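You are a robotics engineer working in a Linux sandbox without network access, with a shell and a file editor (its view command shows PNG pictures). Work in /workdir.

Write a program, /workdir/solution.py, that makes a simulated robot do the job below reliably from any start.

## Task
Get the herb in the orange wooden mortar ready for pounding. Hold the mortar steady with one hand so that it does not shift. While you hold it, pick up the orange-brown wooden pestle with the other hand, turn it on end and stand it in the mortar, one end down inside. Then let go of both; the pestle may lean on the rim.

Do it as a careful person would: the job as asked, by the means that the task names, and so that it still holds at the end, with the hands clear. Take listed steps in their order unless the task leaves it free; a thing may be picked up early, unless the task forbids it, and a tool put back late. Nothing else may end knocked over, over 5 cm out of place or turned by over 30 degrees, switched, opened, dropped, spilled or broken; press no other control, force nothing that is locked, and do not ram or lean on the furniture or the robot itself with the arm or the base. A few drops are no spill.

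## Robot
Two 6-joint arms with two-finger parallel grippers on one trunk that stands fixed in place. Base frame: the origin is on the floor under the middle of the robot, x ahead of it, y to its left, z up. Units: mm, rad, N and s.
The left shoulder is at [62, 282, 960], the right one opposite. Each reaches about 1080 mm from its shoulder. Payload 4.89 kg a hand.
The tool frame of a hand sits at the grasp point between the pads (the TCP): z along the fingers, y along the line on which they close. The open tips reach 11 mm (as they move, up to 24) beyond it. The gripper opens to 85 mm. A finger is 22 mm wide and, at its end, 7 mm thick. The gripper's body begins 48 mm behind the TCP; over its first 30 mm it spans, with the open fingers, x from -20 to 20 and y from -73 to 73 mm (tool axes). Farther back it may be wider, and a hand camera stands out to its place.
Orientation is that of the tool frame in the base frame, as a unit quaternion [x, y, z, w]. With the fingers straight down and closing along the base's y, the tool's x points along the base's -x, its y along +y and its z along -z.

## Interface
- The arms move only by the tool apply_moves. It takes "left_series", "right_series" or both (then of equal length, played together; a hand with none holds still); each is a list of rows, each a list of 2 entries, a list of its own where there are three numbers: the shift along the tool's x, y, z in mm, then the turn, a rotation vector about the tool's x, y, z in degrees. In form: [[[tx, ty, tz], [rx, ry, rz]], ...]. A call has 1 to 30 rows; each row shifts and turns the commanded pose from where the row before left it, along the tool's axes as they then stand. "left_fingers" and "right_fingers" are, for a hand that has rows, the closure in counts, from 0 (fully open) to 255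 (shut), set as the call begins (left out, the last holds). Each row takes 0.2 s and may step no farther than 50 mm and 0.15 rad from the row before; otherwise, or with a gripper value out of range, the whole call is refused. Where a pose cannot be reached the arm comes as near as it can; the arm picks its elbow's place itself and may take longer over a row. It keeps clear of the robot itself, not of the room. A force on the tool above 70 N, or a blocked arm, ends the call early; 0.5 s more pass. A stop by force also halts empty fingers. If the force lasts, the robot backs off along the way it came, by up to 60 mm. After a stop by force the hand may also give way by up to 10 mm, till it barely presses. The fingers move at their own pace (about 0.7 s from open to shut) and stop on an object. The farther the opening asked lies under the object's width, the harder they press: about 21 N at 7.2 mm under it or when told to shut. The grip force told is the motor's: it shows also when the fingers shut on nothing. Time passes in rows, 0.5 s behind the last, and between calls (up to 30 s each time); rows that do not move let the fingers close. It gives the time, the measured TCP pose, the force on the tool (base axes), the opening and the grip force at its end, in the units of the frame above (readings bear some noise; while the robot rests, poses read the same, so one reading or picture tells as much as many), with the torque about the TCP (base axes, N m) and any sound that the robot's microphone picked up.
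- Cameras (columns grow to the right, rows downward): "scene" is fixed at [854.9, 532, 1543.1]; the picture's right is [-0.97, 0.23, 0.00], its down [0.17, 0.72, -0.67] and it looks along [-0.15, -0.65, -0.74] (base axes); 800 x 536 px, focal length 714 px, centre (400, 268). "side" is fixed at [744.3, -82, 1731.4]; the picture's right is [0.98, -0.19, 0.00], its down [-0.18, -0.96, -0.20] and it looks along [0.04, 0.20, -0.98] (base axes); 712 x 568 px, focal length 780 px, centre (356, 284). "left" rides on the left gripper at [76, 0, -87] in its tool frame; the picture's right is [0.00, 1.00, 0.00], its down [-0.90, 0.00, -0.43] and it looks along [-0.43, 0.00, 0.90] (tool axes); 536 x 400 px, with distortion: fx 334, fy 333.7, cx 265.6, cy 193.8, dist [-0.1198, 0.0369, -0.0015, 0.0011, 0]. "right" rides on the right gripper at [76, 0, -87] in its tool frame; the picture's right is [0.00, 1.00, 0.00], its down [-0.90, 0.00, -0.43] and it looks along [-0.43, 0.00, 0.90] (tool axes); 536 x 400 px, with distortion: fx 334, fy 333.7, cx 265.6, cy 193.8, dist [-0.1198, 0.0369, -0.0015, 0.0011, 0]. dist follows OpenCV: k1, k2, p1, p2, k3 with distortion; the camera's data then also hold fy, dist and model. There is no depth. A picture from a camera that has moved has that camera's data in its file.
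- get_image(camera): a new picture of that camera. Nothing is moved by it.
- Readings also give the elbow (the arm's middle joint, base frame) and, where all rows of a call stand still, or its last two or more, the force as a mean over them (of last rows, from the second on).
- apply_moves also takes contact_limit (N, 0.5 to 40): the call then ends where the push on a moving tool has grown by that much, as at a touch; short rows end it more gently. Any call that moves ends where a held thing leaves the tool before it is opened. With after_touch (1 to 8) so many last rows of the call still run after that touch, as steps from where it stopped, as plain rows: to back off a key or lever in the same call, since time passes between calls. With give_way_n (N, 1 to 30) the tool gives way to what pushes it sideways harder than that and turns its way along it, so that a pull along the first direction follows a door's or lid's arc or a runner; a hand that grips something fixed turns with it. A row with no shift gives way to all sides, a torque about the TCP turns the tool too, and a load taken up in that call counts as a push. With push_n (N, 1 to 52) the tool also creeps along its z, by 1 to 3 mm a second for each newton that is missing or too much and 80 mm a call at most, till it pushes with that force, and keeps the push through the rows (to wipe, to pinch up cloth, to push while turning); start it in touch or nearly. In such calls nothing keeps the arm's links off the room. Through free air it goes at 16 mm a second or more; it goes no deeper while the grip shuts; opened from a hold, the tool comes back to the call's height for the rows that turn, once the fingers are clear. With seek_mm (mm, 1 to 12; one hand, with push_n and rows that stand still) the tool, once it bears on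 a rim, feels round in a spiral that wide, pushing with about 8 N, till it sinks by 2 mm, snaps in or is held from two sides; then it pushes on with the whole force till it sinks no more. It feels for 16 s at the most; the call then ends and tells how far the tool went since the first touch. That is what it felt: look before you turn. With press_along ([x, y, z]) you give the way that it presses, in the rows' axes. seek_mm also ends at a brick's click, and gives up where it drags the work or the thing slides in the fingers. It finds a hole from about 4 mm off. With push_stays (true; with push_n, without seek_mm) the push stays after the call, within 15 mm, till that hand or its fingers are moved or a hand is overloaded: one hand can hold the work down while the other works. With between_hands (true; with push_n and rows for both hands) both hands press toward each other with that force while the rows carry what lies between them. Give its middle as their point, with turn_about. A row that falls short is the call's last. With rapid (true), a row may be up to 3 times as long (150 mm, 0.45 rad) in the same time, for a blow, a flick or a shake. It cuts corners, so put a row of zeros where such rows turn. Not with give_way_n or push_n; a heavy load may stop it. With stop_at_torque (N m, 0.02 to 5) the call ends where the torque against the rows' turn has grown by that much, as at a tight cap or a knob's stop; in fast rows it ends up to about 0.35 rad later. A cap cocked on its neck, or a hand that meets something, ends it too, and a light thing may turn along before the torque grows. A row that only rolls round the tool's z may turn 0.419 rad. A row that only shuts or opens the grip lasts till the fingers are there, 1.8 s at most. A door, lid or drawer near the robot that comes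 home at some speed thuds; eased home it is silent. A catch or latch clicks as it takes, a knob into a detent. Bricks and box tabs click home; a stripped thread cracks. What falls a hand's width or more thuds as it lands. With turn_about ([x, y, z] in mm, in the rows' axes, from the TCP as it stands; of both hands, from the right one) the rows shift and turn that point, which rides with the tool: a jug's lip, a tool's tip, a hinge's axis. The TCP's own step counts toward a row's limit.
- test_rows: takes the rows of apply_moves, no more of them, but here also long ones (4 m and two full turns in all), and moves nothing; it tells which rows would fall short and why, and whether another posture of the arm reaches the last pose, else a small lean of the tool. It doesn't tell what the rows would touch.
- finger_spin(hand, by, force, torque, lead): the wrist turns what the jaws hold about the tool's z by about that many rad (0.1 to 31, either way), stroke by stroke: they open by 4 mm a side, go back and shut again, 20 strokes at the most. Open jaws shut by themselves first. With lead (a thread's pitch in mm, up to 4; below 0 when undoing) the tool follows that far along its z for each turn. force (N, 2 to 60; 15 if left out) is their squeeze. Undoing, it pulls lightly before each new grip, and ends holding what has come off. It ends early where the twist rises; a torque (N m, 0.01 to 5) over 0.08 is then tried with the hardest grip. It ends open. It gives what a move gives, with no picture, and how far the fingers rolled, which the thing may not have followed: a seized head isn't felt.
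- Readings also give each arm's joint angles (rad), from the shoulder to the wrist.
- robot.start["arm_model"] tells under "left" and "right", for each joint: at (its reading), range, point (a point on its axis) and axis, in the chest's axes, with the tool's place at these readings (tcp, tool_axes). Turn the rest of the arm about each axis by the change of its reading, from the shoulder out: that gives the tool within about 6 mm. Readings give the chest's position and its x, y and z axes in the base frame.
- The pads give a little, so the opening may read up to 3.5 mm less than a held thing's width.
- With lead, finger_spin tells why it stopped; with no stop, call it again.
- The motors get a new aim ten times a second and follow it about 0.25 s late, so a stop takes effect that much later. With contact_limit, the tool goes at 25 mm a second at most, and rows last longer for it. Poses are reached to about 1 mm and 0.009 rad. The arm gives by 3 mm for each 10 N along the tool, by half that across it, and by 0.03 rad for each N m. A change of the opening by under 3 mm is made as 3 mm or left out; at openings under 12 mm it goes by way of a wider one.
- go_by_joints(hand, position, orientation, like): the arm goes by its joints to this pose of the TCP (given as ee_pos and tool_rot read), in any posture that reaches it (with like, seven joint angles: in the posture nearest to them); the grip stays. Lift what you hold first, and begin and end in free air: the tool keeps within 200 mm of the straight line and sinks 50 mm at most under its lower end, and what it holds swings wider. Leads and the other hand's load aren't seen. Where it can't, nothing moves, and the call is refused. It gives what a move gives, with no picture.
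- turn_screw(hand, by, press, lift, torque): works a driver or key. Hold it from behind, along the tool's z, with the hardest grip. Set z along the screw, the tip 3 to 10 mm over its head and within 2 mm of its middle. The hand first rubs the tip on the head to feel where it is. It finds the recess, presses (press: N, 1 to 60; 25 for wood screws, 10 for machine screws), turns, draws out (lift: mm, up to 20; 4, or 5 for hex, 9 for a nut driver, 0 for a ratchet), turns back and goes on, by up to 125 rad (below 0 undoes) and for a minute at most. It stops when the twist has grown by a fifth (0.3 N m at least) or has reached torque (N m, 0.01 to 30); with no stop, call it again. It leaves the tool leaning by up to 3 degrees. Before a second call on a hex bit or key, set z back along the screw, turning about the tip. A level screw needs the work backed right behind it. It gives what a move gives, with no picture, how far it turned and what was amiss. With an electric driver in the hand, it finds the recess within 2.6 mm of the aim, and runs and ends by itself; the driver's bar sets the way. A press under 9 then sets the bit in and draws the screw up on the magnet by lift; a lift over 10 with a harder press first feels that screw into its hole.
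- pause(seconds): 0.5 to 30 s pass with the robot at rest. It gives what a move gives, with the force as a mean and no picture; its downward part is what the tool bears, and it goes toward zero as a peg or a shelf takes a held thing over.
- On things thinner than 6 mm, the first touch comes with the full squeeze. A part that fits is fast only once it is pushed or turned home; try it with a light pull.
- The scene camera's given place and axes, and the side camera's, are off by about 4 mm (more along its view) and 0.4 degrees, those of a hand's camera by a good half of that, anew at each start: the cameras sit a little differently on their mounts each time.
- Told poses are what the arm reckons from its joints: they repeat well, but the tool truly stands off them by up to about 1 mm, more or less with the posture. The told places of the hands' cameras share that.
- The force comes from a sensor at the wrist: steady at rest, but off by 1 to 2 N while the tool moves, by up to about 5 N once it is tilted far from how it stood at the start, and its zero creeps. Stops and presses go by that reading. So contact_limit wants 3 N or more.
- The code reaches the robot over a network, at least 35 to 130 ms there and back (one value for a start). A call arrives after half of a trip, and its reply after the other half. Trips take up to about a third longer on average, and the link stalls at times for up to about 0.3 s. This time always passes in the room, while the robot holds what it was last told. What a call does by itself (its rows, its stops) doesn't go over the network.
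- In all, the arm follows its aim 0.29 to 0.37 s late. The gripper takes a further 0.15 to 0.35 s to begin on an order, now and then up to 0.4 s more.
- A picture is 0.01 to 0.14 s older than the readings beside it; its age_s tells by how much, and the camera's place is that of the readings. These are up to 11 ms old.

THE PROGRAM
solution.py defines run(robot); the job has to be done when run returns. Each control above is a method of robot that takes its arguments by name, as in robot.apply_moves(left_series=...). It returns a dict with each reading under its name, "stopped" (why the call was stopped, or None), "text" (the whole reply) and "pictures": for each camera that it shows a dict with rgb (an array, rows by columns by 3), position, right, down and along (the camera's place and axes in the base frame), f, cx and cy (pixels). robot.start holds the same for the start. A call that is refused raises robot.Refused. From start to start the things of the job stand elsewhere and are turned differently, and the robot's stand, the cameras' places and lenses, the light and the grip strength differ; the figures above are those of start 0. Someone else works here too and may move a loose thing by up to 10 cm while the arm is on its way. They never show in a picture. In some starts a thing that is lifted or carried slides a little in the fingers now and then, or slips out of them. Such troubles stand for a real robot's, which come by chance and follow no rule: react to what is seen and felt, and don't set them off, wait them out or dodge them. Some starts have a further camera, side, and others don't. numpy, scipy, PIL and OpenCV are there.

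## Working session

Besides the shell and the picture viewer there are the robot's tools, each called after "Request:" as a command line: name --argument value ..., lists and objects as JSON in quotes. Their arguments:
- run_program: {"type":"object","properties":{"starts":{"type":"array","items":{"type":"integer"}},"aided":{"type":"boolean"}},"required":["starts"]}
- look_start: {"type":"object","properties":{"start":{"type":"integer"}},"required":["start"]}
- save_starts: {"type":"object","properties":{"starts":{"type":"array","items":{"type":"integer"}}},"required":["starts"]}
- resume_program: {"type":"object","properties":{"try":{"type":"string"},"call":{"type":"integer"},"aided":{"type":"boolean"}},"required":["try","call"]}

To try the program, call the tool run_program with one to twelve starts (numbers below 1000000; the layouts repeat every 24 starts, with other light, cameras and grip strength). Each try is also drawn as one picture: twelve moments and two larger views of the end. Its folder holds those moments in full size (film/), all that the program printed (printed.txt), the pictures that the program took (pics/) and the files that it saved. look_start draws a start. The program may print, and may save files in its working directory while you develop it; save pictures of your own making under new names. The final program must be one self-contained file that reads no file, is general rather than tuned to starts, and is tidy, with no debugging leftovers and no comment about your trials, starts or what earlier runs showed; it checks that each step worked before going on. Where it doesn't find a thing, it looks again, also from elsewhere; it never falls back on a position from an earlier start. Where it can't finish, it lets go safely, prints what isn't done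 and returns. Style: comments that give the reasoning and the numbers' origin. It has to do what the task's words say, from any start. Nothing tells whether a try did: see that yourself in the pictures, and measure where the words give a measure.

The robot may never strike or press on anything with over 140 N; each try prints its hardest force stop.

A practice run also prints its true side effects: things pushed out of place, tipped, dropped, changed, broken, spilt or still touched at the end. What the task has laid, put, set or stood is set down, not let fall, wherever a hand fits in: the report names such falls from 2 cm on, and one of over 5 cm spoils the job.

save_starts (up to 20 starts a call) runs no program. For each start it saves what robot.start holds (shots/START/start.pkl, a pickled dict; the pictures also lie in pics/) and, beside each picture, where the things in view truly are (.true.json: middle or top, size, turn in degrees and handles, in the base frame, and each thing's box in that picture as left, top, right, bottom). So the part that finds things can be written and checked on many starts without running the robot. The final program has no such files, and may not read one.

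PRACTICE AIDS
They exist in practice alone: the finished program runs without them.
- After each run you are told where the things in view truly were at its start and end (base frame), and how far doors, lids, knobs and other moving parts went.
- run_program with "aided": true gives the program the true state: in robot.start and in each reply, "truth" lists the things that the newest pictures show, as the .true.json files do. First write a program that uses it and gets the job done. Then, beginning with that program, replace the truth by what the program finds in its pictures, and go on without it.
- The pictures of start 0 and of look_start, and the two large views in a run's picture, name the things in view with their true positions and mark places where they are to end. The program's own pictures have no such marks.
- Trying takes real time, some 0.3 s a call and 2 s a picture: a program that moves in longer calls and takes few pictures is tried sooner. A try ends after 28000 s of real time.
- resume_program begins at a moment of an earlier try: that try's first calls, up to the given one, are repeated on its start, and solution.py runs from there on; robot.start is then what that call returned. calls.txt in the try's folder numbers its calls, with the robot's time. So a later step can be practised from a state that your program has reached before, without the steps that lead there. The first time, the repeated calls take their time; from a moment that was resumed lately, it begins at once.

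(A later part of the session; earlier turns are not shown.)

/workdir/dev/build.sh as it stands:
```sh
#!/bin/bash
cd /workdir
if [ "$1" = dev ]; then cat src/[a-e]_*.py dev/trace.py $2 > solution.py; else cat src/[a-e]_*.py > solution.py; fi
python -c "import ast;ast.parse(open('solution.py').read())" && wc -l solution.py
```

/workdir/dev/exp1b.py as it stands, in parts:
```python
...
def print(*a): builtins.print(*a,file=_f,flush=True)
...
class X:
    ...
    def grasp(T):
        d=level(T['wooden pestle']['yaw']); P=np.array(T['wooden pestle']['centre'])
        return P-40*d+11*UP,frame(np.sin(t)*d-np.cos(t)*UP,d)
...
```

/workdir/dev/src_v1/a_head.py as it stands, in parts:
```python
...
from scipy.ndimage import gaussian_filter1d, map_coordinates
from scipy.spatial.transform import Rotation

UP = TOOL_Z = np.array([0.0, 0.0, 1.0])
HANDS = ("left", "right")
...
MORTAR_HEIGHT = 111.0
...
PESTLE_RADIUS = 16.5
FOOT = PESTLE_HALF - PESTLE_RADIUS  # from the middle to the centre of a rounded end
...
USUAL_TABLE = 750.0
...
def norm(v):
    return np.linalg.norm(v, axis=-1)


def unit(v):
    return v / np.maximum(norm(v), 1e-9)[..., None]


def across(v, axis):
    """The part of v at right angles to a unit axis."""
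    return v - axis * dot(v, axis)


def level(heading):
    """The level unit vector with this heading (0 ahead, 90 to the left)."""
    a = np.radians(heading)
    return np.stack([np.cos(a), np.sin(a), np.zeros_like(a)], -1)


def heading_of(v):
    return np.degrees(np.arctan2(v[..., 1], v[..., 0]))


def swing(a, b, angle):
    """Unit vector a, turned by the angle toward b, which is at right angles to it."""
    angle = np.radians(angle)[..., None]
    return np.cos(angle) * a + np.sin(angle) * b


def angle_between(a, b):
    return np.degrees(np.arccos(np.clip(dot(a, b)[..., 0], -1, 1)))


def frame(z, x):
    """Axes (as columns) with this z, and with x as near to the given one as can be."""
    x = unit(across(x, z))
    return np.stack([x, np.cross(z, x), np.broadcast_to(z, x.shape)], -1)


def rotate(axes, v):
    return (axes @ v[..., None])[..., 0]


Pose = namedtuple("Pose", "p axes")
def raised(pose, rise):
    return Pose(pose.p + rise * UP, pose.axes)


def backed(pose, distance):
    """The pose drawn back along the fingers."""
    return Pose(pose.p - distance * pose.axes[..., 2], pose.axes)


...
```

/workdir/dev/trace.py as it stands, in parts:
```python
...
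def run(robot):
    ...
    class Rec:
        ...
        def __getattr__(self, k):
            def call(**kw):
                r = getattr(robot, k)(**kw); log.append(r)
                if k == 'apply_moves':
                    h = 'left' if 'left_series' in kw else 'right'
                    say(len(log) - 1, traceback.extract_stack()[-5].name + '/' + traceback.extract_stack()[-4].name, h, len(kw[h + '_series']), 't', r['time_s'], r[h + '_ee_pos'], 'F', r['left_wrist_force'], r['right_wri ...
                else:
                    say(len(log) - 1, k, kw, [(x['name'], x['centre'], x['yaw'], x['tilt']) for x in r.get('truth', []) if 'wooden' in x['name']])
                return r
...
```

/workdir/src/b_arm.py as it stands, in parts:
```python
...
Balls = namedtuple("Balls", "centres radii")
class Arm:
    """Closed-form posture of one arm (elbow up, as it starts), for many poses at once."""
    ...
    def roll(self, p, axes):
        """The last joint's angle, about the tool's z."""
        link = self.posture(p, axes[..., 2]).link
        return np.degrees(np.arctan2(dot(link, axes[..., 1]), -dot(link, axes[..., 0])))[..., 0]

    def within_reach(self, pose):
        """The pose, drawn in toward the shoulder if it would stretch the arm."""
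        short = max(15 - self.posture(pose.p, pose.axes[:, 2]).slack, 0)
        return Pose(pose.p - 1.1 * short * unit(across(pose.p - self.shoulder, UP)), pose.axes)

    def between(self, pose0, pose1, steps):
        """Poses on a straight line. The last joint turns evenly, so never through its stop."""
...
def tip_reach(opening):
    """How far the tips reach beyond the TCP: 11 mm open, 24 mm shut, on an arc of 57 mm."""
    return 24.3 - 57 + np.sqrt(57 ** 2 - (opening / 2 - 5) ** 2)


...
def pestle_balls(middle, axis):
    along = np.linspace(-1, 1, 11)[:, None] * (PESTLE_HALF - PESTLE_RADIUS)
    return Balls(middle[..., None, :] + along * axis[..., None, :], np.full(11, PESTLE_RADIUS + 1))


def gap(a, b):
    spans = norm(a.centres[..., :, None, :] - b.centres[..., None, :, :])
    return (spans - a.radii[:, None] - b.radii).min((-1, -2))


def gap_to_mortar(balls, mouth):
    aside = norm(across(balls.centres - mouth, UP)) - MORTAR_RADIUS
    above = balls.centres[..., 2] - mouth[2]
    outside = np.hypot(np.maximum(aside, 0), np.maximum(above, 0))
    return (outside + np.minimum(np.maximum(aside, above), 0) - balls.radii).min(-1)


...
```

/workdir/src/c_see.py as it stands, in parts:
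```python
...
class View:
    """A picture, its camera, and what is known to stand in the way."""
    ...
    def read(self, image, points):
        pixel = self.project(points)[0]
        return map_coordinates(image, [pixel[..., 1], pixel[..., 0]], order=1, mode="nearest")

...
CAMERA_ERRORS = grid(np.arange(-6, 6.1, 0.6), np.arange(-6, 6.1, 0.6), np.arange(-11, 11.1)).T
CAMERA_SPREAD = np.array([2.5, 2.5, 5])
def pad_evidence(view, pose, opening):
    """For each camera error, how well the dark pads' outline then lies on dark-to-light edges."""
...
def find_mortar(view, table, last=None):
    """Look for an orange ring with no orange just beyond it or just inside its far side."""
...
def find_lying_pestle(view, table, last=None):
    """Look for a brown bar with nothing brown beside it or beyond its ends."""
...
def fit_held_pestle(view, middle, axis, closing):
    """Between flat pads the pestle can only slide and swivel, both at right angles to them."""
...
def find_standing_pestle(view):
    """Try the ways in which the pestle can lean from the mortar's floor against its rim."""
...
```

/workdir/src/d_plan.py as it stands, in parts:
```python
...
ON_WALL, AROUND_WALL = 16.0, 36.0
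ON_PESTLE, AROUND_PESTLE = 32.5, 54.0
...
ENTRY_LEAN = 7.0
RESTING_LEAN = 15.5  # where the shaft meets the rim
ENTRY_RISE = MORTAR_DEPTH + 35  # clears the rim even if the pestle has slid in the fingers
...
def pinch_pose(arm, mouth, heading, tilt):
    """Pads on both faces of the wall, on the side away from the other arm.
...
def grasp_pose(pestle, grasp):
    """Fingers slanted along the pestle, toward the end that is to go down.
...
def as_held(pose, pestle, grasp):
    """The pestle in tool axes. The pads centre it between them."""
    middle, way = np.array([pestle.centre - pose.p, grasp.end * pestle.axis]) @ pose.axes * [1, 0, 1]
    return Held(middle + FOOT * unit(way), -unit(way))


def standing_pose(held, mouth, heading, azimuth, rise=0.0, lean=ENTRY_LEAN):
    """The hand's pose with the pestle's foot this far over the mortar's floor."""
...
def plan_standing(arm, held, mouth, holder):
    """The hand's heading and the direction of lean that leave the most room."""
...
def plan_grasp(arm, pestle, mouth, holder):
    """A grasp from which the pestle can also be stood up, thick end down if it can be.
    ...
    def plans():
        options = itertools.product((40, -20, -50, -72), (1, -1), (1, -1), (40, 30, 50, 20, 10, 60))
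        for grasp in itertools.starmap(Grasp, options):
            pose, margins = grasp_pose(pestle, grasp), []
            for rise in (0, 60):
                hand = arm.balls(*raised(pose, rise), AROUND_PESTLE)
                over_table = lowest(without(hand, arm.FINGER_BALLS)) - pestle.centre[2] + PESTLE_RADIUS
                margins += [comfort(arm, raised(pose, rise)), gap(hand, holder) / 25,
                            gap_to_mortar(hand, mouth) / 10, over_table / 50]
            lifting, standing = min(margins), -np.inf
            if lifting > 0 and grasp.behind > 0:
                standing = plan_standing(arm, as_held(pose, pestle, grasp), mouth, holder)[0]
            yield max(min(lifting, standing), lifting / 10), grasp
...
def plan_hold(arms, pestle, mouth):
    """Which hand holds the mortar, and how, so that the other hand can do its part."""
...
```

```bash
cd /workdir; sed -i 's/itertools.product((40, -20, -50, -72), (1, -1), (1, -1), (40, 30, 50, 20, 10, 60))/itertools.product((40, -20, -55), (1, -1), (1, -1), (40, 30, 50, 20, 10))/' src/d_plan.py
cat > src/e_job.py <<'E'


# ---------------------------------------------------------------- acting

ATTEMPTS = 12


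class Setback(Exception):
    """A step did not work, but it can be tried again."""


class Unfinished(Exception):
    """There is no way to go on."""


class Hand:
    """One arm and its gripper. Both hands share the latest readings."""

    def __init__(self, robot, readings, name):
        self.robot, self.readings, self.name = robot, readings, name
        self.arm = Arm(robot.start, name)
        self.camera_evidence = -0.5 * norm(CAMERA_ERRORS / CAMERA_SPREAD) ** 2

    @property
    def pose(self):
        return Pose(np.array(self.readings[f"{self.name}_ee_pos"], float),
                    Rotation.from_quat(self.readings[f"{self.name}_tool_rot"]).as_matrix())

    @property
    def opening(self):
        return self.readings[f"{self.name}_opening"]

    @property
    def empty(self):
        return not (self.grips(ON_WALL) or self.grips(ON_PESTLE))

    def grips(self, width):
        return abs(self.opening - width) < 6 and self.readings[f"{self.name}_grip_force"] > 5

    def balls(self):
        return self.arm.balls(*self.pose, self.opening)

    def calibrate(self, view):
        """Correct this hand's camera by where the empty pads have shown in its pictures so far."""
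        if self.empty:
            self.camera_evidence += pad_evidence(view, self.pose, self.opening)
        view.eye += softmax(self.camera_evidence) @ CAMERA_ERRORS @ view.axes

    def follow(self, p, axes, opening=None, touch=None):
        """Run through the poses, of which the first is the present one. False if stopped."""
        back = np.swapaxes(axes[:-1], 1, 2)
        turns = Rotation.from_matrix(back @ axes[1:]).as_rotvec(degrees=True)
        rows = np.stack([rotate(back, np.diff(p, axis=0)), turns], 1).tolist()
        options = {} if touch is None else {"contact_limit": touch}
        if opening is not None:
            options[f"{self.name}_fingers"] = round(255 * (1 - opening / 85))
        for first in range(0, len(rows), 30):
            options[f"{self.name}_series"] = rows[first:first + 30]
            self.readings.update(self.robot.apply_moves(**options))
            if self.readings["stopped"]:
                return False
        return True

    def glide(self, goal, step=35, **options):
        """Go straight to the pose, by at most step mm and 7 degrees a row. False if stopped."""
        here = self.pose
        turn = (angle_between(here.axes[:, 2], goal.axes[:, 2])
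                + abs(self.arm.roll(*goal) - self.arm.roll(*here)))
        steps = max(norm(goal.p - here.p) / step, turn / 7, 1)
        return self.follow(*self.arm.between(here, goal, int(np.ceil(steps))), **options)

    def move(self, goal, **options):
        """Glide where nothing should be in the way, and make sure of having arrived."""
        for _ in range(2):
            if not self.glide(goal, **options):
                raise Setback(f"the {self.name} hand was {self.readings['stopped']}")
            if norm(self.pose.p - goal.p) < 3:
                return
        raise Setback(f"the {self.name} hand fell short")

    def ease(self, goal):
        """Move slowly among things; a touch is a setback."""
        self.move(goal, step=5, touch=6)

    def feel(self, goal):
        """Creep toward the pose; True on a touch. The stop comes 0.3 s, or 2 mm, late."""
        return not self.glide(goal, step=1.3, touch=4)

    def travel(self, goal, height, opening=None):
        """Go up to the height, across, and down to the goal or as near as the arm reaches."""
        def over(pose):
            return self.arm.within_reach(raised(pose, max(height - pose.p[2], 0)))

        self.move(over(self.pose))
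        self.move(over(goal), opening=opening)
        if goal.p[2] < height:
            self.ease(self.arm.within_reach(goal))

    def set_fingers(self, opening):
        self.glide(self.pose, opening=opening)

    def back_off(self):
        """Leave along the fingers: the hand and wrist have just been there, so it is free."""
        self.glide(self.arm.within_reach(backed(self.pose, 70)), step=15)

    def withdraw(self, height):
        """Get out from among the things, and up to the height."""
        if self.pose.p[2] < height - 5:
            self.back_off()
            self.glide(self.arm.within_reach(raised(self.pose, max(height - self.pose.p[2], 0))))


class Job:
    """What is known of the things, and the steps that are done with them."""

    def __init__(self, robot):
        self.robot = robot
        self.readings = dict(robot.start)
        self.hands = {name: Hand(robot, self.readings, name) for name in HANDS}
        self.fixed_cameras = [name for name in robot.start["pictures"] if name not in HANDS]
        self.table = USUAL_TABLE
        self.mouth = self.pestle = None  # where they were last seen on the table
        self.holder = self.picker = self.grasp = self.held = None

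    @property
    def free_height(self):
        """A height for travelling: twice that of the mortar, so over things of its kind."""
        return self.table + 230

    # ------------------------------------------------------------ looking

    def view(self, camera, picture=None):
        picture = picture or self.robot.get_image(camera=camera)["pictures"][camera]
        arms = [hand.balls() for hand in self.hands.values()]
        view = View(picture, Balls(*map(np.concatenate, zip(*arms))), self.mouth)
        if camera in HANDS:
            self.hands[camera].calibrate(view)
        return view

    def see_mortar(self, view):
        found = find_mortar(view, self.table, self.mouth)
        if found:
            self.mouth = found.centre
            self.table = found.centre[2] - MORTAR_HEIGHT
        return bool(found)

    def see_pestle(self, view):
        found = find_lying_pestle(view, self.table, self.pestle)
        if found:
            self.pestle = found
        return bool(found)

    def views(self):
        """One new view after another: the fixed cameras, then the empty hands from above."""
        yield from map(self.view, self.fixed_cameras)
        for ahead, aside in ((650, 280), (780, 150), (780, 400), (450, 280)):
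            for hand, other in itertools.permutations(self.hands.values()):
                # From here the camera looks down ahead over a patch some 600 mm across.
                place = np.array([ahead, -aside * hand.arm.inward, self.free_height + 70])
                lookout = Pose(place, frame(swing(-UP, level(0), 5), -level(0)))
                if hand.empty and gap(hand.arm.balls(*lookout, 85), other.balls()) > 40:
                    hand.travel(lookout, self.free_height, opening=85)
                    yield self.view(hand.name)
        yield from map(self.view, self.fixed_cameras)  # the arms now stand elsewhere

    def search(self, see, what, at_hand=()):
        if not any(map(see, itertools.chain(at_hand, self.views()))):
            raise Unfinished(f"the {what} is not to be seen")

    def survey(self):
        pictures = self.robot.start["pictures"]
        first = [self.view(camera, pictures[camera]) for camera in (*self.fixed_cameras, *HANDS)]
        self.search(self.see_mortar, "mortar", first)
        for view in first:
            view.mouth = self.mouth
        self.search(self.see_pestle, "pestle", first)

    def look_at_mortar(self, tolerance):
        """Correct the mortar's place with the holder's camera; it may have been moved."""
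        before = self.mouth
        if not self.see_mortar(self.view(self.holder.name)):
            self.holder.withdraw(self.free_height)
            self.search(self.see_mortar, "mortar")
        elif norm(self.mouth - before) < tolerance:
            return
        raise Setback("the mortar is not where it was")

    def look_at_pestle(self, tolerance):
        """Likewise for the lying pestle, with the picker's camera."""
        before = self.pestle
        if not self.see_pestle(self.view(self.picker.name)):
            self.picker.withdraw(self.free_height)
            self.search(self.see_pestle, "pestle")
        elif (norm(self.pestle.centre - before.centre) < tolerance
              and angle_between(self.pestle.axis, before.axis) < 15):
            return
        raise Setback("the pestle is not where it was")

    def look_at_grip(self):
        """Follow a slide in the fingers. True if there was none."""
        if not self.picker.grips(ON_PESTLE):
            raise Setback("the pestle has left the fingers")
        pose, held = self.picker.pose, self.held
        middle = pose.p + pose.axes @ (held.foot + FOOT * held.up)
        found = fit_held_pestle(self.view(self.picker.name), middle,
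                                -self.grasp.end * pose.axes @ held.up, pose.axes[:, 1])
        seen = as_held(pose, found, self.grasp) if found else held
        # The fit places the foot to about 4 mm, so a smaller difference tells nothing.
        if norm(seen.foot - held.foot) < 5:
            return True
        print(f"The pestle has slid by {norm(seen.foot - held.foot):.0f} mm in the fingers.")
        self.held = seen
        return False

    def pestle_stands(self, hand):
        """Whether this hand's camera, or else a fixed one, shows the pestle in the mortar."""
        return any(find_standing_pestle(self.view(c)) for c in (hand.name, *self.fixed_cameras))

    # ------------------------------------------------------------ the steps

    def hold_mortar(self):
        arms = {name: hand.arm for name, hand in self.hands.items()}
        margin, (holder, picker, heading, tilt) = plan_hold(arms, self.pestle, self.mouth)
        if margin <= 0:
            raise Unfinished("the two hands cannot get at mortar and pestle together")
        self.holder, self.picker = self.hands[holder], self.hands[picker]
        hand, ahead = self.holder, level(heading)

        def pinch():
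            return pinch_pose(hand.arm, self.mouth, heading, tilt)

        # The first look is from 250 mm, steeply; the second from just above the pinch.
        lookout = Pose(self.mouth + 130 * UP - 70 * ahead, frame(swing(-UP, ahead, 20), -UP))
        hand.travel(lookout, self.free_height, opening=85)
        self.look_at_mortar(tolerance=40)
        hand.move(Pose(pinch().p + 65 * UP - 30 * ahead, pinch().axes), opening=AROUND_WALL)
        self.look_at_mortar(tolerance=8)
        hand.move(raised(pinch(), 45))
        hand.ease(pinch())
        hand.set_fingers(0)
        if not hand.grips(ON_WALL):
            hand.set_fingers(AROUND_WALL)
            raise Setback("the fingers did not close on the mortar's wall")

    def pick_pestle(self):
        hand = self.picker
        margin, self.grasp = plan_grasp(hand.arm, self.pestle, self.mouth, self.holder.balls())
        if margin <= 0:
            raise Unfinished("the pestle lies where the free hand cannot take it")

        def over_grasp(rise):
            return raised(grasp_pose(self.pestle, self.grasp), rise)

        hand.travel(over_grasp(120), self.free_height, opening=AROUND_PESTLE)
        self.look_at_pestle(tolerance=30)
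        hand.ease(over_grasp(45))
        self.look_at_pestle(tolerance=8)
        # The tips have so little to spare that the table's height is felt, not seen.
        hand.ease(over_grasp(6))
        if hand.feel(over_grasp(-14)):
            tips = hand.pose.p[2] - np.abs(hand.pose.axes[2]) @ [11, 0, tip_reach(hand.opening)]
            if tips > self.table + 8:
                raise Setback("a finger met something beside the pestle")
            self.pestle.centre[2] = tips + PESTLE_RADIUS
        hand.move(over_grasp(0))
        hand.set_fingers(0)
        if not hand.grips(ON_PESTLE):
            hand.set_fingers(AROUND_PESTLE)
            raise Setback("the fingers did not close on the pestle")
        self.held = as_held(hand.pose, self.pestle, self.grasp)
        hand.move(raised(hand.pose, 50), step=15)

    def lay_pestle_down(self):
        """If the pestle is in the hand, set it down where it lay, but 65 mm clear of the mortar."""
        hand = self.picker
        if not (hand and hand.grips(ON_PESTLE)):
            return
        lying = pestle_balls(self.pestle.centre, self.pestle.axis)
        away = min(across(lying.centres - self.mouth, UP), key=norm)
        shift = max(65 - gap_to_mortar(lying, self.mouth), 0) * unit(away)
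        self.pestle = self.pestle._replace(centre=self.pestle.centre + shift)
        goal, height = grasp_pose(self.pestle, self.grasp), self.free_height + 50
        hand.travel(Pose(np.append(goal.p[:2], height), hand.pose.axes), height)
        hand.travel(raised(goal, 40), height)
        hand.feel(raised(goal, -8))
        hand.set_fingers(AROUND_PESTLE - 10)
        hand.glide(raised(hand.pose, 60), step=15)

    def entry(self):
        """A plan for standing the pestle up as it is held now, and the pose above the mouth."""
        margin, plan = plan_standing(self.picker.arm, self.held, self.mouth, self.holder.balls())
        if margin <= 0:
            self.lay_pestle_down()
            raise Setback("there is no room to stand the pestle up from this grip")
        return plan, standing_pose(self.held, self.mouth, *plan, rise=ENTRY_RISE)

    def turn_on_end(self):
        """Turn 200 mm beside the mortar, so that the swinging end clears the holding hand."""
        hand, above = self.picker, self.entry()[1]
        beside = self.mouth + 200 * level(heading_of(self.mouth) - 90 * hand.arm.inward)
        spot = np.append(beside[:2], above.p[2])
        hand.travel(Pose(spot, hand.pose.axes), spot[2])
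        hand.move(hand.arm.within_reach(Pose(spot, above.axes)))
        self.look_at_grip()

    def stand_pestle(self):
        hand = self.picker
        for _ in range(3):
            plan, above = self.entry()
            hand.move(above, step=25)
            if self.look_at_grip():
                break

        def standing(rise, lean=ENTRY_LEAN):
            return standing_pose(self.held, self.mouth, *plan, rise, lean)

        def check(condition, otherwise):
            if not (condition and hand.grips(ON_PESTLE) and self.holder.grips(ON_WALL)):
                if hand.grips(ON_PESTLE):
                    hand.glide(above, step=10)
                raise Setback(otherwise)

        # The floor is felt for from 18 mm above it. A touch far from it was not the floor.
        touched = not hand.glide(standing(18), step=5, touch=5) or hand.feel(standing(-18))
        floor = hand.pose.p[2] - standing(0).p[2]
        check(touched and abs(floor) < 12, "the pestle did not come down on the mortar's floor")
        # It is let go only when it rests on rim and floor: even a short fall kicks its foot away.
        leaning = [standing(floor + 1.5, lean) for lean in np.linspace(ENTRY_LEAN, RESTING_LEAN, 12)]
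        hand.follow(*map(np.array, zip(hand.pose, *leaning)), touch=4)
        check(hand.feel(raised(hand.pose, -10)), "the pestle did not come to rest")
        for opening in (ON_PESTLE + 3.5, AROUND_PESTLE):
            hand.set_fingers(opening)
        hand.back_off()

    def do(self):
        """Work through the steps. After a setback, go on from how things then are."""
        self.survey()
        for _ in range(ATTEMPTS):
            try:
                if not (self.holder and self.holder.grips(ON_WALL)):
                    self.lay_pestle_down()
                    self.hold_mortar()
                if not self.picker.grips(ON_PESTLE):
                    self.pick_pestle()
                self.turn_on_end()
                self.stand_pestle()
            except Setback as setback:
                print(f"Setback: {setback}.")
                for hand in self.hands.values():
                    if hand.empty:
                        hand.withdraw(self.free_height)
            if self.held and self.picker.empty:
                self.held = None
                if self.pestle_stands(self.picker):
                    return
        raise Unfinished("there were too many setbacks")

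    def let_go(self):
        """Let go of the mortar and take both hands well away."""
        if self.holder and self.holder.grips(ON_WALL):
            self.holder.set_fingers(AROUND_WALL)
        for hand in filter(None, (self.picker, self.holder)):
            hand.withdraw(self.free_height)
            hand.back_off()


def run(robot):
    job = Job(robot)
    try:
        job.do()
        job.let_go()
    except (Unfinished, Setback, robot.Refused) as trouble:
        print(f"Not done: the pestle has not been stood in the mortar, because {trouble}.")
        for step in (job.lay_pestle_down, job.let_go):
            try:
                step()
            except (Setback, robot.Refused) as further:
                print(f"Not done either: {step.__name__.replace('_', ' ')}, because {further}.")
        return
    if job.pestle_stands(job.holder):
        print("Done: the pestle stands in the mortar and both hands are clear.")
    else:
        print("Not sure: the pestle stood in the mortar, but the last look does not show it there.")
E
sed -i 's/^from scipy.spatial.transform import Rotation/from scipy.spatial.transform import Rotation\nfrom scipy.special import softmax/' src/a_head.py
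python - <<'E'
s=open('/workdir/dev/trace.py').read()
s=s.replace("""                r = getattr(robot, k)(**kw); log.append(r)
""","""                rel = k == 'apply_moves' and 'truth' in robot.start and kw.get('left_fingers', kw.get('right_fingers')) == 147 and traceback.extract_stack()[-5].name == 'stand_pestle'
                if rel: Rec().get_image(camera='scene')
                r = getattr(robot, k)(**kw); log.append(r)
""")
open('/workdir/dev/trace.py','w').write(s)
E
cat > dev/sum.py <<'E'
import sys,glob,re,ast,numpy as np
for d in sorted(glob.glob(sys.argv[1]),key=lambda d:int(d.split('start')[1])):
    L=open(d+'/out.txt').read().splitlines()
    print(d[5:],[re.sub(r'Setback: |; the commanded.*|The pestle has | in the fingers.|: the pestle stands.*|the left hand was |\(left hand\): ','',l[3:]) for l in L if l.startswith('>>')])
    im=[ast.literal_eval(l[l.index('['):]) for l in L if 'get_image' in l]
    im=[{x[0]:np.array(x[1]) for x in i} for i in im]; im=[i for i in im if len(i)==2]
    if im:
        m0=im[0]['wooden mortar']
        print('     mortar',im[-1]['wooden mortar']-m0,'pestle',*[np.append((i['wooden pestle']-i['wooden mortar'])[:2],i['wooden pestle'][2]) for i in im[-3:]])
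E
dev/build.sh dev
```

```text
1052 solution.py
```

Request:
run_program --starts '[48,51,52,46,47,57,58,59]' --aided true

```text
start 48: the program ran to its end; ended at 79 s after 42 calls; force stops 0; side effects: none; picture: runs/012_start48/film.png
truly, at the start (base frame, mm): wooden mortar middle [896.0, -74.0, 805.0], turned -90.0 degrees; wooden pestle middle [913.0, 127.0, 766.0], turned 16.0 degrees; mortar top [896.0, -74.0, 776.0], turned -90.0 degrees; sealer plug middle [625.0, -179.0, 654.0], turned 0.0 degrees; sealer power key middle [968.0, -152.0, 770.0], slid to -0.0 (shut 0.0, open 2.0)
truly, at the end (base frame, mm): wooden mortar middle [895.0, -75.0, 805.0], turned -89.0 degrees; wooden pestle middle [911.0, -45.0, 871.0], turned -118.0 degrees; mortar top [895.0, -75.0, 776.0], turned -89.0 degrees; sealer power key middle [968.0, -152.0, 770.0], slid to -0.0 (shut 0.0, open 2.0); sealed sachet middle [1014.0, 269.0, 797.0], turned -94.0 degrees; sealed sachet middle [1016.0, 273.0, 796.0], turned -94.0 degrees; sealed sachet middle [1016.0, 277.0, 797.0], turned -94.0 degrees; sealed sachet middle [1016.0, 282.0, 797.0], turned -94.0 degrees; sealed sachet middle [1013.0, 287.0, 797.0], turned -94.0 degrees; sealed sachet middle [1014.0, 291.0, 796.0], turned -94.0 degrees; sealed sachet middle [1013.0, 295.0, 797.0], turned -94.0 degrees; sealed sachet middle [1013.0, 299.0, 796.0], turned -94.0 degrees; sealed sachet middle [1015.0, 304.0, 797.0], turned -94.0 degrees; sealed sachet middle [1014.0, 308.0, 796.0], turned -94.0 degrees; sealed sachet middle [1015.0, 312.0, 797.0], turned -94.0 degrees; sealed sachet middle [1016.0, 316.0, 797.0], turned -94.0 degrees
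truly, parts that move: sealer power key slides from 0 (shut) to 2 (open) mm: -0 at the start, -0 to -0 on the way, -0 at the end; scale tare key slides from 0 (shut) to 1 (open) mm: -0 at the start, -0 to -0 on the way, -0 at the end; sealer jaw turns from 15 (shut) to 0 (open) degrees: 14.7 at the start, 14.7 to 14.7 on the way, 14.7 at the end; scale power key slides from 0 (shut) to 1 (open) mm: -0 at the start, -0 to -0 on the way, -0 at the end
Done: the pestle stands in the mortar and both hands are clear.

start 51: the program ran to its end; ended at 76 s after 42 calls; force stops 0; side effects: none; picture: runs/012_start51/film.png
truly, at the start (base frame, mm): wooden mortar middle [896.0, -74.0, 805.0], turned -90.0 degrees; wooden pestle middle [913.0, 127.0, 766.0], turned 16.0 degrees; mortar top [896.0, -74.0, 776.0], turned -90.0 degrees; sealer plug middle [625.0, -179.0, 654.0], turned 0.0 degrees; spare plastic liner sheet middle [865.0, 521.0, 749.0], its own corners [[755.0, 606.0, 749.0], [755.0, 436.0, 749.0], [975.0, 436.0, 750.0], [975.0, 606.0, 749.0]], 100% lying open
truly, at the end (base frame, mm): wooden mortar middle [895.0, -73.0, 805.0], turned -90.0 degrees; wooden pestle middle [898.0, -39.0, 871.0], turned -98.0 degrees; mortar top [895.0, -73.0, 776.0], turned -90.0 degrees; sealer power key middle [968.0, -152.0, 770.0], slid to -0.0 (shut 0.0, open 2.0); sealed sachet middle [1015.0, 265.0, 796.0], turned -94.0 degrees; sealed sachet middle [1014.0, 269.0, 797.0], turned -94.0 degrees; heat sealer middle [998.0, -131.0, 760.0], turned 24.0 degrees; sealed sachet middle [1016.0, 273.0, 796.0], turned -94.0 degrees; sealed sachet middle [1016.0, 277.0, 797.0], turned -94.0 degrees; sealed sachet middle [1013.0, 287.0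, 797.0], turned -94.0 degrees; sealed sachet middle [1016.0, 282.0, 797.0], turned -94.0 degrees; sealed sachet middle [1014.0, 291.0, 796.0], turned -94.0 degrees; sealer jaw middle [1006.0, -100.0, 760.0], turned to 14.7 degrees (shut 15.0, open 0.0); sealed sachet middle [1013.0, 295.0, 797.0], turned -94.0 degrees; sealed sachet middle [1013.0, 299.0, 796.0], turned -94.0 degrees; sealed sachet middle [1015.0, 304.0, 797.0], turned -94.0 degrees
truly, parts that move: sealer power key slides from 0 (shut) to 2 (open) mm: -0 at the start, -0 to -0 on the way, -0 at the end; scale tare key slides from 0 (shut) to 1 (open) mm: -0 at the start, -0 to -0 on the way, -0 at the end; sealer jaw turns from 15 (shut) to 0 (open) degrees: 14.7 at the start, 14.7 to 14.7 on the way, 14.7 at the end; scale power key slides from 0 (shut) to 1 (open) mm: -0 at the start, -0 to -0 on the way, -0 at the end
The pestle has slid by 9 mm in the fingers.
Done: the pestle stands in the mortar and both hands are clear.

start 52: the program ran to its end; ended at 109 s after 59 calls; force stops 0; side effects: none; picture: runs/012_start52/film.png
truly, at the start (base frame, mm): wooden mortar middle [896.0, -124.0, 805.0], turned -90.0 degrees; wooden pestle middle [913.0, 77.0, 766.0], turned 16.0 degrees; mortar top [896.0, -124.0, 776.0], turned -90.0 degrees; sealer plug middle [625.0, -229.0, 654.0], turned 0.0 degrees
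truly, at the end (base frame, mm): wooden mortar middle [896.0, -124.0, 805.0], turned -91.0 degrees; wooden pestle middle [899.0, -89.0, 871.0], turned -102.0 degrees; mortar top [896.0, -124.0, 776.0], turned -91.0 degrees; sealer power key middle [968.0, -202.0, 770.0], slid to -0.0 (shut 0.0, open 2.0); sealed sachet middle [1014.0, 219.0, 797.0], turned -94.0 degrees; sealed sachet middle [1016.0, 223.0, 796.0], turned -94.0 degrees; heat sealer middle [998.0, -181.0, 760.0], turned 24.0 degrees; sealed sachet middle [1016.0, 227.0, 797.0], turned -94.0 degrees; sealed sachet middle [1013.0, 237.0, 797.0], turned -94.0 degrees; sealed sachet middle [1016.0, 232.0, 797.0], turned -94.0 degrees; sealed sachet middle [1014.0, 241.0, 796.0], turned -94.0 degrees; sealed sachet middle [1013.0, 245.0, 797.0], turned -94.0 degrees; sealer jaw middle [1006.0, -150.0, 760.0], turned to 14.7 degrees (shut 15.0, open 0.0); sealed sachet middle [1013.0, 249.0, 796.0], turned -94.0 degrees; sealed sachet middle [1015.0, 254.0, 797.0], turned -94.0 degrees; sealed sachet middle [1014.0, 258.0, 796.0], turned -94.0 degrees
truly, parts that move: sealer power key slides from 0 (shut) to 2 (open) mm: -0 at the start, -0 to -0 on the way, -0 at the end; scale tare key slides from 0 (shut) to 1 (open) mm: -0 at the start, -0 to -0 on the way, -0 at the end; sealer jaw turns from 15 (shut) to 0 (open) degrees: 14.7 at the start, 14.7 to 14.7 on the way, 14.7 at the end; scale power key slides from 0 (shut) to 1 (open) mm: -0 at the start, -0 to -0 on the way, -0 at the end
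Setback: the left hand was stopped in row 4 (left hand): the held thing left the tool; the commanded pose is now the measured one.
The pestle has slid by 16 mm in the fingers.
Done: the pestle stands in the mortar and both hands are clear.

start 46: the program ran to its end; ended at 81 s after 44 calls; force stops 0; side effects: none; picture: runs/012_start46/film.png
truly, at the start (base frame, mm): wooden mortar middle [946.0, -124.0, 805.0], turned -90.0 degrees; wooden pestle middle [963.0, 77.0, 766.0], turned 16.0 degrees; mortar top [946.0, -124.0, 776.0], turned -90.0 degrees
truly, at the end (base frame, mm): wooden mortar middle [947.0, -124.0, 805.0], turned -91.0 degrees; wooden pestle middle [950.0, -90.0, 870.0], turned -98.0 degrees; mortar top [947.0, -124.0, 776.0], turned -91.0 degrees; sealer power key middle [1018.0, -202.0, 770.0], slid to -0.0 (shut 0.0, open 2.0); sealed sachet middle [1065.0, 215.0, 796.0], turned -94.0 degrees; sealed sachet middle [1064.0, 219.0, 797.0], turned -94.0 degrees; sealed sachet middle [1066.0, 223.0, 796.0], turned -94.0 degrees; sealed sachet middle [1066.0, 227.0, 797.0], turned -94.0 degrees; sealed sachet middle [1063.0, 237.0, 797.0], turned -94.0 degrees; sealed sachet middle [1066.0, 232.0, 797.0], turned -94.0 degrees; sealed sachet middle [1064.0, 241.0, 796.0], turned -94.0 degrees; heat sealer middle [1048.0, -181.0, 760.0], turned 24.0 degrees; sealed sachet middle [1063.0, 245.0, 797.0], turned -94.0 degrees; sealed sachet middle [1063.0, 249.0, 796.0], turned -94.0 degrees; sealed sachet middle [1065.0, 254.0, 797.0], turned -94.0 degrees; sealed sachet middle [1064.0, 258.0, 796.0], turned -94.0 degrees
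truly, parts that move: scale tare key slides from 0 (shut) to 1 (open) mm: -0 at the start, -0 to -0 on the way, -0 at the end; sealer jaw turns from 15 (shut) to 0 (open) degrees: 14.7 at the start, 14.7 to 14.7 on the way, 14.7 at the end; scale power key slides from 0 (shut) to 1 (open) mm: -0 at the start, -0 to -0 on the way, -0 at the end; sealer power key slides from 0 (shut) to 2 (open) mm: -0 at the start, -0 to -0 on the way, -0 at the end
The pestle has slid by 6 mm in the fingers.
Done: the pestle stands in the mortar and both hands are clear.

start 47: the program ran to its end; ended at 83 s after 44 calls; force stops 0; side effects: none; picture: runs/012_start47/film.png
truly, at the start (base frame, mm): wooden mortar middle [946.0, -124.0, 805.0], turned -90.0 degrees; wooden pestle middle [963.0, 77.0, 766.0], turned 16.0 degrees; mortar top [946.0, -124.0, 776.0], turned -90.0 degrees; sealer plug middle [675.0, -229.0, 654.0], turned 0.0 degrees
truly, at the end (base frame, mm): wooden mortar middle [946.0, -124.0, 805.0], turned -91.0 degrees; wooden pestle middle [948.0, -89.0, 871.0], turned -98.0 degrees; mortar top [946.0, -124.0, 776.0], turned -91.0 degrees; sealer power key middle [1018.0, -202.0, 770.0], slid to -0.0 (shut 0.0, open 2.0); sealed sachet middle [1064.0, 219.0, 797.0], turned -94.0 degrees; sealed sachet middle [1066.0, 223.0, 796.0], turned -94.0 degrees; sealed sachet middle [1066.0, 227.0, 797.0], turned -94.0 degrees; sealed sachet middle [1063.0, 237.0, 797.0], turned -94.0 degrees; sealed sachet middle [1066.0, 232.0, 797.0], turned -94.0 degrees; heat sealer middle [1048.0, -181.0, 760.0], turned 24.0 degrees; sealed sachet middle [1064.0, 241.0, 796.0], turned -94.0 degrees; sealed sachet middle [1063.0, 245.0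, 797.0], turned -94.0 degrees; sealed sachet middle [1063.0, 249.0, 796.0], turned -94.0 degrees; sealed sachet middle [1065.0, 254.0, 797.0], turned -94.0 degrees; sealer jaw middle [1056.0, -150.0, 760.0], turned to 14.7 degrees (shut 15.0, open 0.0); sealed sachet middle [1064.0, 258.0, 796.0], turned -94.0 degrees
truly, parts that move: sealer power key slides from 0 (shut) to 2 (open) mm: -0 at the start, -0 to -0 on the way, -0 at the end; scale tare key slides from 0 (shut) to 1 (open) mm: -0 at the start, -0 to -0 on the way, -0 at the end; sealer jaw turns from 15 (shut) to 0 (open) degrees: 14.7 at the start, 14.7 to 14.7 on the way, 14.7 at the end; scale power key slides from 0 (shut) to 1 (open) mm: -0 at the start, -0 to -0 on the way, -0 at the end
The pestle has slid by 5 mm in the fingers.
Done: the pestle stands in the mortar and both hands are clear.

start 57: the program ran to its end; ended at 78 s after 42 calls; force stops 0; side effects: none; picture: runs/012_start57/film.png
truly, at the start (base frame, mm): wooden mortar middle [896.0, -74.0, 805.0], turned -90.0 degrees; wooden pestle middle [913.0, 127.0, 766.0], turned 16.0 degrees; mortar top [896.0, -74.0, 776.0], turned -90.0 degrees; sealer plug middle [625.0, -179.0, 654.0], turned 0.0 degrees
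truly, at the end (base frame, mm): wooden mortar middle [895.0, -75.0, 805.0], turned -89.0 degrees; wooden pestle middle [900.0, -41.0, 872.0], turned -101.0 degrees; mortar top [895.0, -75.0, 776.0], turned -89.0 degrees; sealer power key middle [968.0, -152.0, 770.0], slid to -0.0 (shut 0.0, open 2.0); sealed sachet middle [1015.0, 265.0, 796.0], turned -94.0 degrees; heat sealer middle [998.0, -131.0, 760.0], turned 24.0 degrees; sealed sachet middle [1014.0, 269.0, 797.0], turned -94.0 degrees; sealed sachet middle [1016.0, 273.0, 796.0], turned -94.0 degrees; sealed sachet middle [1016.0, 277.0, 797.0], turned -94.0 degrees; sealed sachet middle [1013.0, 287.0, 797.0], turned -94.0 degrees; sealed sachet middle [1016.0, 282.0, 797.0], turned -94.0 degrees; sealer jaw middle [1006.0, -100.0, 760.0], turned to 14.7 degrees (shut 15.0, open 0.0); sealed sachet middle [1014.0, 291.0, 796.0], turned -94.0 degrees; sealed sachet middle [1013.0, 295.0, 797.0], turned -94.0 degrees; sealed sachet middle [1013.0, 299.0, 796.0], turned -94.0 degrees; sealed sachet middle [1015.0, 304.0, 797.0], turned -94.0 degrees
truly, parts that move: sealer power key slides from 0 (shut) to 2 (open) mm: -0 at the start, -0 to -0 on the way, -0 at the end; scale tare key slides from 0 (shut) to 1 (open) mm: -0 at the start, -0 to -0 on the way, -0 at the end; sealer jaw turns from 15 (shut) to 0 (open) degrees: 14.7 at the start, 14.7 to 14.7 on the way, 14.7 at the end; scale power key slides from 0 (shut) to 1 (open) mm: -0 at the start, -0 to -0 on the way, -0 at the end
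The pestle has slid by 13 mm in the fingers.
Done: the pestle stands in the mortar and both hands are clear.

start 58: the program ran to its end; ended at 78 s after 42 calls; force stops 0; side effects: none; picture: runs/012_start58/film.png
truly, at the start (base frame, mm): wooden mortar middle [896.0, -124.0, 805.0], turned -90.0 degrees; wooden pestle middle [913.0, 77.0, 766.0], turned 16.0 degrees; mortar top [896.0, -124.0, 776.0], turned -90.0 degrees; sealer plug middle [625.0, -229.0, 654.0], turned 0.0 degrees
truly, at the end (base frame, mm): wooden mortar middle [896.0, -125.0, 805.0], turned -90.0 degrees; wooden pestle middle [898.0, -90.0, 871.0], turned -100.0 degrees; mortar top [896.0, -125.0, 776.0], turned -90.0 degrees; sealer power key middle [968.0, -202.0, 770.0], slid to -0.0 (shut 0.0, open 2.0); sealed sachet middle [1015.0, 215.0, 796.0], turned -94.0 degrees; sealed sachet middle [1014.0, 219.0, 797.0], turned -94.0 degrees; sealed sachet middle [1016.0, 223.0, 796.0], turned -94.0 degrees; sealed sachet middle [1016.0, 227.0, 797.0], turned -94.0 degrees; sealed sachet middle [1013.0, 237.0, 797.0], turned -94.0 degrees; sealed sachet middle [1016.0, 232.0, 797.0], turned -94.0 degrees; heat sealer middle [998.0, -181.0, 760.0], turned 24.0 degrees; sealed sachet middle [1014.0, 241.0, 796.0], turned -94.0 degrees; sealed sachet middle [1013.0, 245.0, 797.0], turned -94.0 degrees; sealed sachet middle [1013.0, 249.0, 796.0], turned -94.0 degrees; sealed sachet middle [1015.0, 254.0, 797.0], turned -94.0 degrees; sealed sachet middle [1014.0, 258.0, 796.0], turned -94.0 degrees
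truly, parts that move: scale tare key slides from 0 (shut) to 1 (open) mm: -0 at the start, -0 to -0 on the way, -0 at the end; sealer jaw turns from 15 (shut) to 0 (open) degrees: 14.7 at the start, 14.7 to 14.7 on the way, 14.7 at the end; scale power key slides from 0 (shut) to 1 (open) mm: -0 at the start, -0 to -0 on the way, -0 at the end; sealer power key slides from 0 (shut) to 2 (open) mm: -0 at the start, -0 to -0 on the way, -0 at the end
The pestle has slid by 6 mm in the fingers.
Done: the pestle stands in the mortar and both hands are clear.

start 59: the program ran to its end; ended at 82 s after 44 calls; force stops 0; side effects: none; picture: runs/012_start59/film.png
truly, at the start (base frame, mm): wooden mortar middle [946.0, -124.0, 805.0], turned -90.0 degrees; wooden pestle middle [963.0, 77.0, 766.0], turned 16.0 degrees; mortar top [946.0, -124.0, 776.0], turned -90.0 degrees; sealer plug middle [675.0, -229.0, 654.0], turned 0.0 degrees
truly, at the end (base frame, mm): wooden mortar middle [948.0, -124.0, 805.0], turned -92.0 degrees; wooden pestle middle [951.0, -90.0, 871.0], turned -97.0 degrees; mortar top [948.0, -124.0, 776.0], turned -92.0 degrees; sealer power key middle [1018.0, -202.0, 770.0], slid to -0.0 (shut 0.0, open 2.0); sealed sachet middle [1065.0, 215.0, 796.0], turned -94.0 degrees; sealed sachet middle [1064.0, 219.0, 797.0], turned -94.0 degrees; sealed sachet middle [1066.0, 223.0, 796.0], turned -94.0 degrees; sealed sachet middle [1066.0, 227.0, 797.0], turned -94.0 degrees; heat sealer middle [1048.0, -181.0, 760.0], turned 24.0 degrees; sealed sachet middle [1063.0, 237.0, 797.0], turned -94.0 degrees; sealed sachet middle [1066.0, 232.0, 797.0], turned -94.0 degrees; sealed sachet middle [1064.0, 241.0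, 796.0], turned -94.0 degrees; sealed sachet middle [1063.0, 245.0, 797.0], turned -94.0 degrees; sealed sachet middle [1063.0, 249.0, 796.0], turned -94.0 degrees; sealer jaw middle [1056.0, -150.0, 760.0], turned to 14.7 degrees (shut 15.0, open 0.0); sealed sachet middle [1065.0, 254.0, 797.0], turned -94.0 degrees
truly, parts that move: scale tare key slides from 0 (shut) to 1 (open) mm: -0 at the start, -0 to -0 on the way, -0 at the end; sealer jaw turns from 15 (shut) to 0 (open) degrees: 14.7 at the start, 14.7 to 14.7 on the way, 14.7 at the end; scale power key slides from 0 (shut) to 1 (open) mm: -0 at the start, -0 to -0 on the way, -0 at the end; sealer power key slides from 0 (shut) to 2 (open) mm: -0 at the start, -0 to -0 on the way, -0 at the end
The pestle has slid by 6 mm in the fingers.
Done: the pestle stands in the mortar and both hands are clear.
```

```bash
cd /workdir; python dev/sum.py 'runs/012_*'; for s in 58 46; do grep -n -A40 'turn_on_end/move' runs/012_start$s/out.txt | cut -c1-170 | head -24; done
```

```text
012_start46 ['slid by 6 mm', 'Done']
     mortar [1. 0. 0.] pestle [  3.  34. 870.] [  3.  34. 870.] [  3.  34. 870.]
012_start47 ['slid by 5 mm', 'Done']
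     mortar [0. 0. 0.] pestle [  2.  35. 871.] [  2.  35. 871.] [  2.  35. 871.]
012_start48 ['Done']
     mortar [-1. -1.  0.] pestle [ 16.  28. 872.] [ 16.  30. 871.] [ 16.  30. 871.]
012_start51 ['slid by 9 mm', 'Done']
     mortar [-1.  1.  0.] pestle [  4.  34. 871.] [  3.  34. 871.] [  3.  34. 871.]
012_start52 ['stopped in row 4 the held thing left the tool', 'slid by 16 mm', 'Done']
     mortar [0. 0. 0.] pestle [  3.  35. 871.] [  3.  35. 871.] [  3.  35. 871.]
012_start57 ['slid by 13 mm', 'Done']
     mortar [-1. -1.  0.] pestle [  5.  34. 871.] [  5.  34. 872.] [  5.  34. 872.]
012_start58 ['slid by 6 mm', 'Done']
     mortar [ 0. -1.  0.] pestle [  2.  35. 871.] [  2.  35. 871.] [  2.  35. 871.]
012_start59 ['slid by 6 mm', 'Done']
     mortar [2. 0. 0.] pestle [  3.  34. 871.] [  3.  34. 871.] [  3.  34. 871.]
29:22 turn_on_end/move left 23 t 45.5 [921.9, 72.0, 1030.6] F [-0.1, 2.1, -1.0] [1.1, 1.0, 1.3] o 32.3 15.8  []
30-23 get_image {'camera': 'left'} [('wooden mortar', [896.0, -125.0, 805.0], -90.0, 0), ('wooden pestle', [923.0, 57.0, 994.0], -119.0, 96)]
31-     fit_held_pestle [[924.65, 49.18, 990.01], [-0.07, -0.07, -1.0], 0.87, 0.52, 0.59]
32-     as_held [[85.14, 0.0, 91.63], [-0.79, -0.0, -0.61]]
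33->> The pestle has slid by 6 mm in the fingers.
34-24 stand_pestle/move left 6 t 47.9 [892.1, -74.8, 1031.1] F [0.0, 2.1, -1.4] [1.2, 1.2, 1.1] o 32.3 15.8  []
35-25 get_image {'camera': 'left'} [('wooden mortar', [896.0, -125.0, 805.0], -90.0, 0), ('wooden pestle', [897.0, -91.0, 995.0], -95.0, 98)]
36-     fit_held_pestle [[899.44, -97.75, 991.9], [-0.03, -0.1, -0.99], 0.92, 0.62, 0.61]
37-     as_held [[85.7, 0.0, 90.08], [-0.8, -0.0, -0.6]]
38-26 do/stand_pestle left 21 t 53.3 [890.8, -80.0, 928.6] F [0.2, 2.1, -1.4] [1.1, 1.2, 1.5] o 32.3 15.8  []
39-27 stand_pestle/feel left 28 t 57.0 [891.8, -82.0, 912.8] F [0.6, 1.7, 0.6] [0.7, 1.2, 1.1] o 32.3 15.8 stopped in row 16 (left hand): the force on the tool changed by
40-28 run/do left 12 t 60.3 [894.8, -68.2, 909.7] F [-0.7, 1.2, -0.8] [0.3, 1.6, 1.2] o 32.3 15.8 stopped in row 12 (left hand): the force on the tool changed by as much 
41-29 stand_pestle/feel left 8 t 61.7 [894.5, -68.6, 908.8] F [0.0, 1.8, 0.6] [0.6, 1.0, 1.2] o 32.3 15.8 stopped in row 5 (left hand): the force on the tool changed by a
42-30 get_image {'camera': 'scene'} [('wooden mortar', [896.0, -125.0, 806.0], -90.0, 0), ('wooden pestle', [898.0, -90.0, 871.0], -100.0, 104)]
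43-31 stand_pestle/set_fingers left 1 t 63.1 [894.5, -68.7, 908.8] F [0.0, 2.4, -0.3] [0.6, 0.6, 1.0] o 36.0 15.8  []
44-32 stand_pestle/set_fingers left 1 t 64.4 [894.5, -68.7, 908.8] F [0.1, 2.5, -0.4] [0.6, 0.8, 1.4] o 54.1 15.8  []
45-33 stand_pestle/back_off left 5 t 66.1 [871.0, -10.6, 940.0] F [-0.1, 2.1, -0.6] [0.2, 0.8, 1.3] o 54.1 15.8  []
46-34 get_image {'camera': 'left'} [('wooden mortar', [896.0, -125.0, 805.0], -90.0, 0), ('wooden pestle', [898.0, -90.0, 871.0], -100.0, 105)]
47-     find_standing_pestle [[900.88, -97.69, 870.22], [-0.05, -0.29, -0.96], 1.0, 0.5, 0.3]
48-35 let_go/set_fingers right 1 t 68.3 [917.1, -172.7, 858.2] F [0.4, 2.0, -0.7] [0.7, 1.6, 1.2] o 54.1 37.0  []
49-36 withdraw/back_off left 5 t 70.1 [847.3, 47.9, 970.6] F [0.4, 2.3, -0.5] [0.6, 1.6, 1.1] o 54.1 37.0  []
50-37 let_go/withdraw left 1 t 71.0 [847.4, 48.3, 978.2] F [0.3, 2.3, -0.7] [0.4, 1.6, 1.2] o 54.1 37.0  []
51-38 let_go/back_off left 5 t 72.7 [824.1, 106.3, 1008.7] F [0.0, 2.3, -0.5] [0.5, 1.5, 1.3] o 54.1 37.0  []
52-39 withdraw/back_off right 5 t 74.4 [872.8, -199.7, 905.6] F [0.1, 2.1, -0.3] [0.6, 1.1, 1.2] o 54.1 37.0  []
29:22 turn_on_end/move left 25 t 47.4 [971.2, 73.8, 1033.0] F [1.5, -0.2, -3.3] [-0.1, 0.3, 1.8] o 32.5 16.0  []
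30-23 get_image {'camera': 'left'} [('wooden mortar', [947.0, -125.0, 805.0], -91.0, 0), ('wooden pestle', [977.0, 60.0, 994.0], -104.0, 96)]
31-     fit_held_pestle [[980.51, 55.33, 993.55], [-0.07, -0.07, -0.99], 0.88, 0.61, 0.62]
32-     as_held [[83.32, 0.0, 90.52], [-0.79, -0.0, -0.62]]
33-24 stand_pestle/move left 7 t 50.1 [955.3, -87.0, 1030.9] F [1.7, 0.2, -3.7] [0.2, 0.6, 1.6] o 32.5 16.0  []
34-25 get_image {'camera': 'left'} [('wooden mortar', [947.0, -125.0, 805.0], -91.0, 0), ('wooden pestle', [961.0, -101.0, 992.0], -104.0, 96)]
35-     fit_held_pestle [[964.54, -105.99, 993.83], [-0.07, -0.08, -0.99], 0.9, 0.58, 0.67]
36-     as_held [[80.92, 0.0, 89.77], [-0.78, -0.0, -0.62]]
37->> The pestle has slid by 6 mm in the fingers.
38-26 stand_pestle/move left 3 t 51.9 [943.6, -73.9, 1029.1] F [2.2, -1.0, -3.6] [-0.1, 0.0, 1.9] o 32.5 16.0  []
39-27 get_image {'camera': 'left'} [('wooden mortar', [947.0, -125.0, 806.0], -91.0, 0), ('wooden pestle', [949.0, -90.0, 991.0], -90.0, 100)]
40-     fit_held_pestle [[951.51, -95.95, 990.14], [-0.03, -0.13, -0.99], 0.92, 0.59, 0.59]
41-     as_held [[83.42, 0.0, 92.05], [-0.78, -0.0, -0.63]]
42-28 do/stand_pestle left 21 t 57.3 [942.3, -80.7, 925.1] F [1.6, -0.1, -3.6] [-0.2, 0.4, 2.1] o 32.5 16.0  []
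43-29 stand_pestle/feel left 27 t 60.1 [942.5, -81.0, 915.6] F [1.9, -0.5, -1.4] [-0.2, 0.5, 1.9] o 32.5 16.0 stopped in row 11 (left hand): the force on the tool changed
44-30 run/do left 12 t 63.2 [946.1, -66.1, 912.9] F [0.9, -3.8, -2.8] [-0.4, 1.7, 2.2] o 32.5 16.0  []
45-31 stand_pestle/feel left 8 t 64.8 [946.1, -66.8, 910.0] F [0.3, -3.0, -3.7] [-0.3, 1.8, 2.5] o 32.5 16.0 stopped in row 5 (left hand): the force on the tool changed b
46-32 get_image {'camera': 'scene'} [('wooden mortar', [947.0, -124.0, 805.0], -91.0, 0), ('wooden pestle', [950.0, -90.0, 870.0], -98.0, 107)]
47-33 stand_pestle/set_fingers left 1 t 66.4 [946.8, -64.7, 910.0] F [1.4, -0.4, -2.8] [-0.1, 1.4, 1.5] o 35.6 16.0  []
48-34 stand_pestle/set_fingers left 1 t 67.9 [946.8, -64.6, 910.1] F [1.6, -0.1, -3.0] [0.1, 1.3, 1.4] o 53.5 16.0  []
49-35 stand_pestle/back_off left 5 t 69.6 [922.2, -7.0, 941.2] F [2.0, -0.4, -3.0] [-0.6, 0.6, 1.5] o 54.0 16.0  []
50-36 get_image {'camera': 'left'} [('wooden mortar', [947.0, -124.0, 805.0], -91.0, 0), ('wooden pestle', [950.0, -90.0, 870.0], -98.0, 107)]
51-     find_standing_pestle [[952.51, -97.39, 870.1], [-0.03, -0.37, -0.93], 1.0, 0.49, 0.24]
52-37 let_go/set_fingers right 1 t 71.8 [967.9, -172.0, 860.1] F [1.6, -0.5, -3.2] [-0.2, 1.0, 1.1] o 54.0 36.4  []
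```

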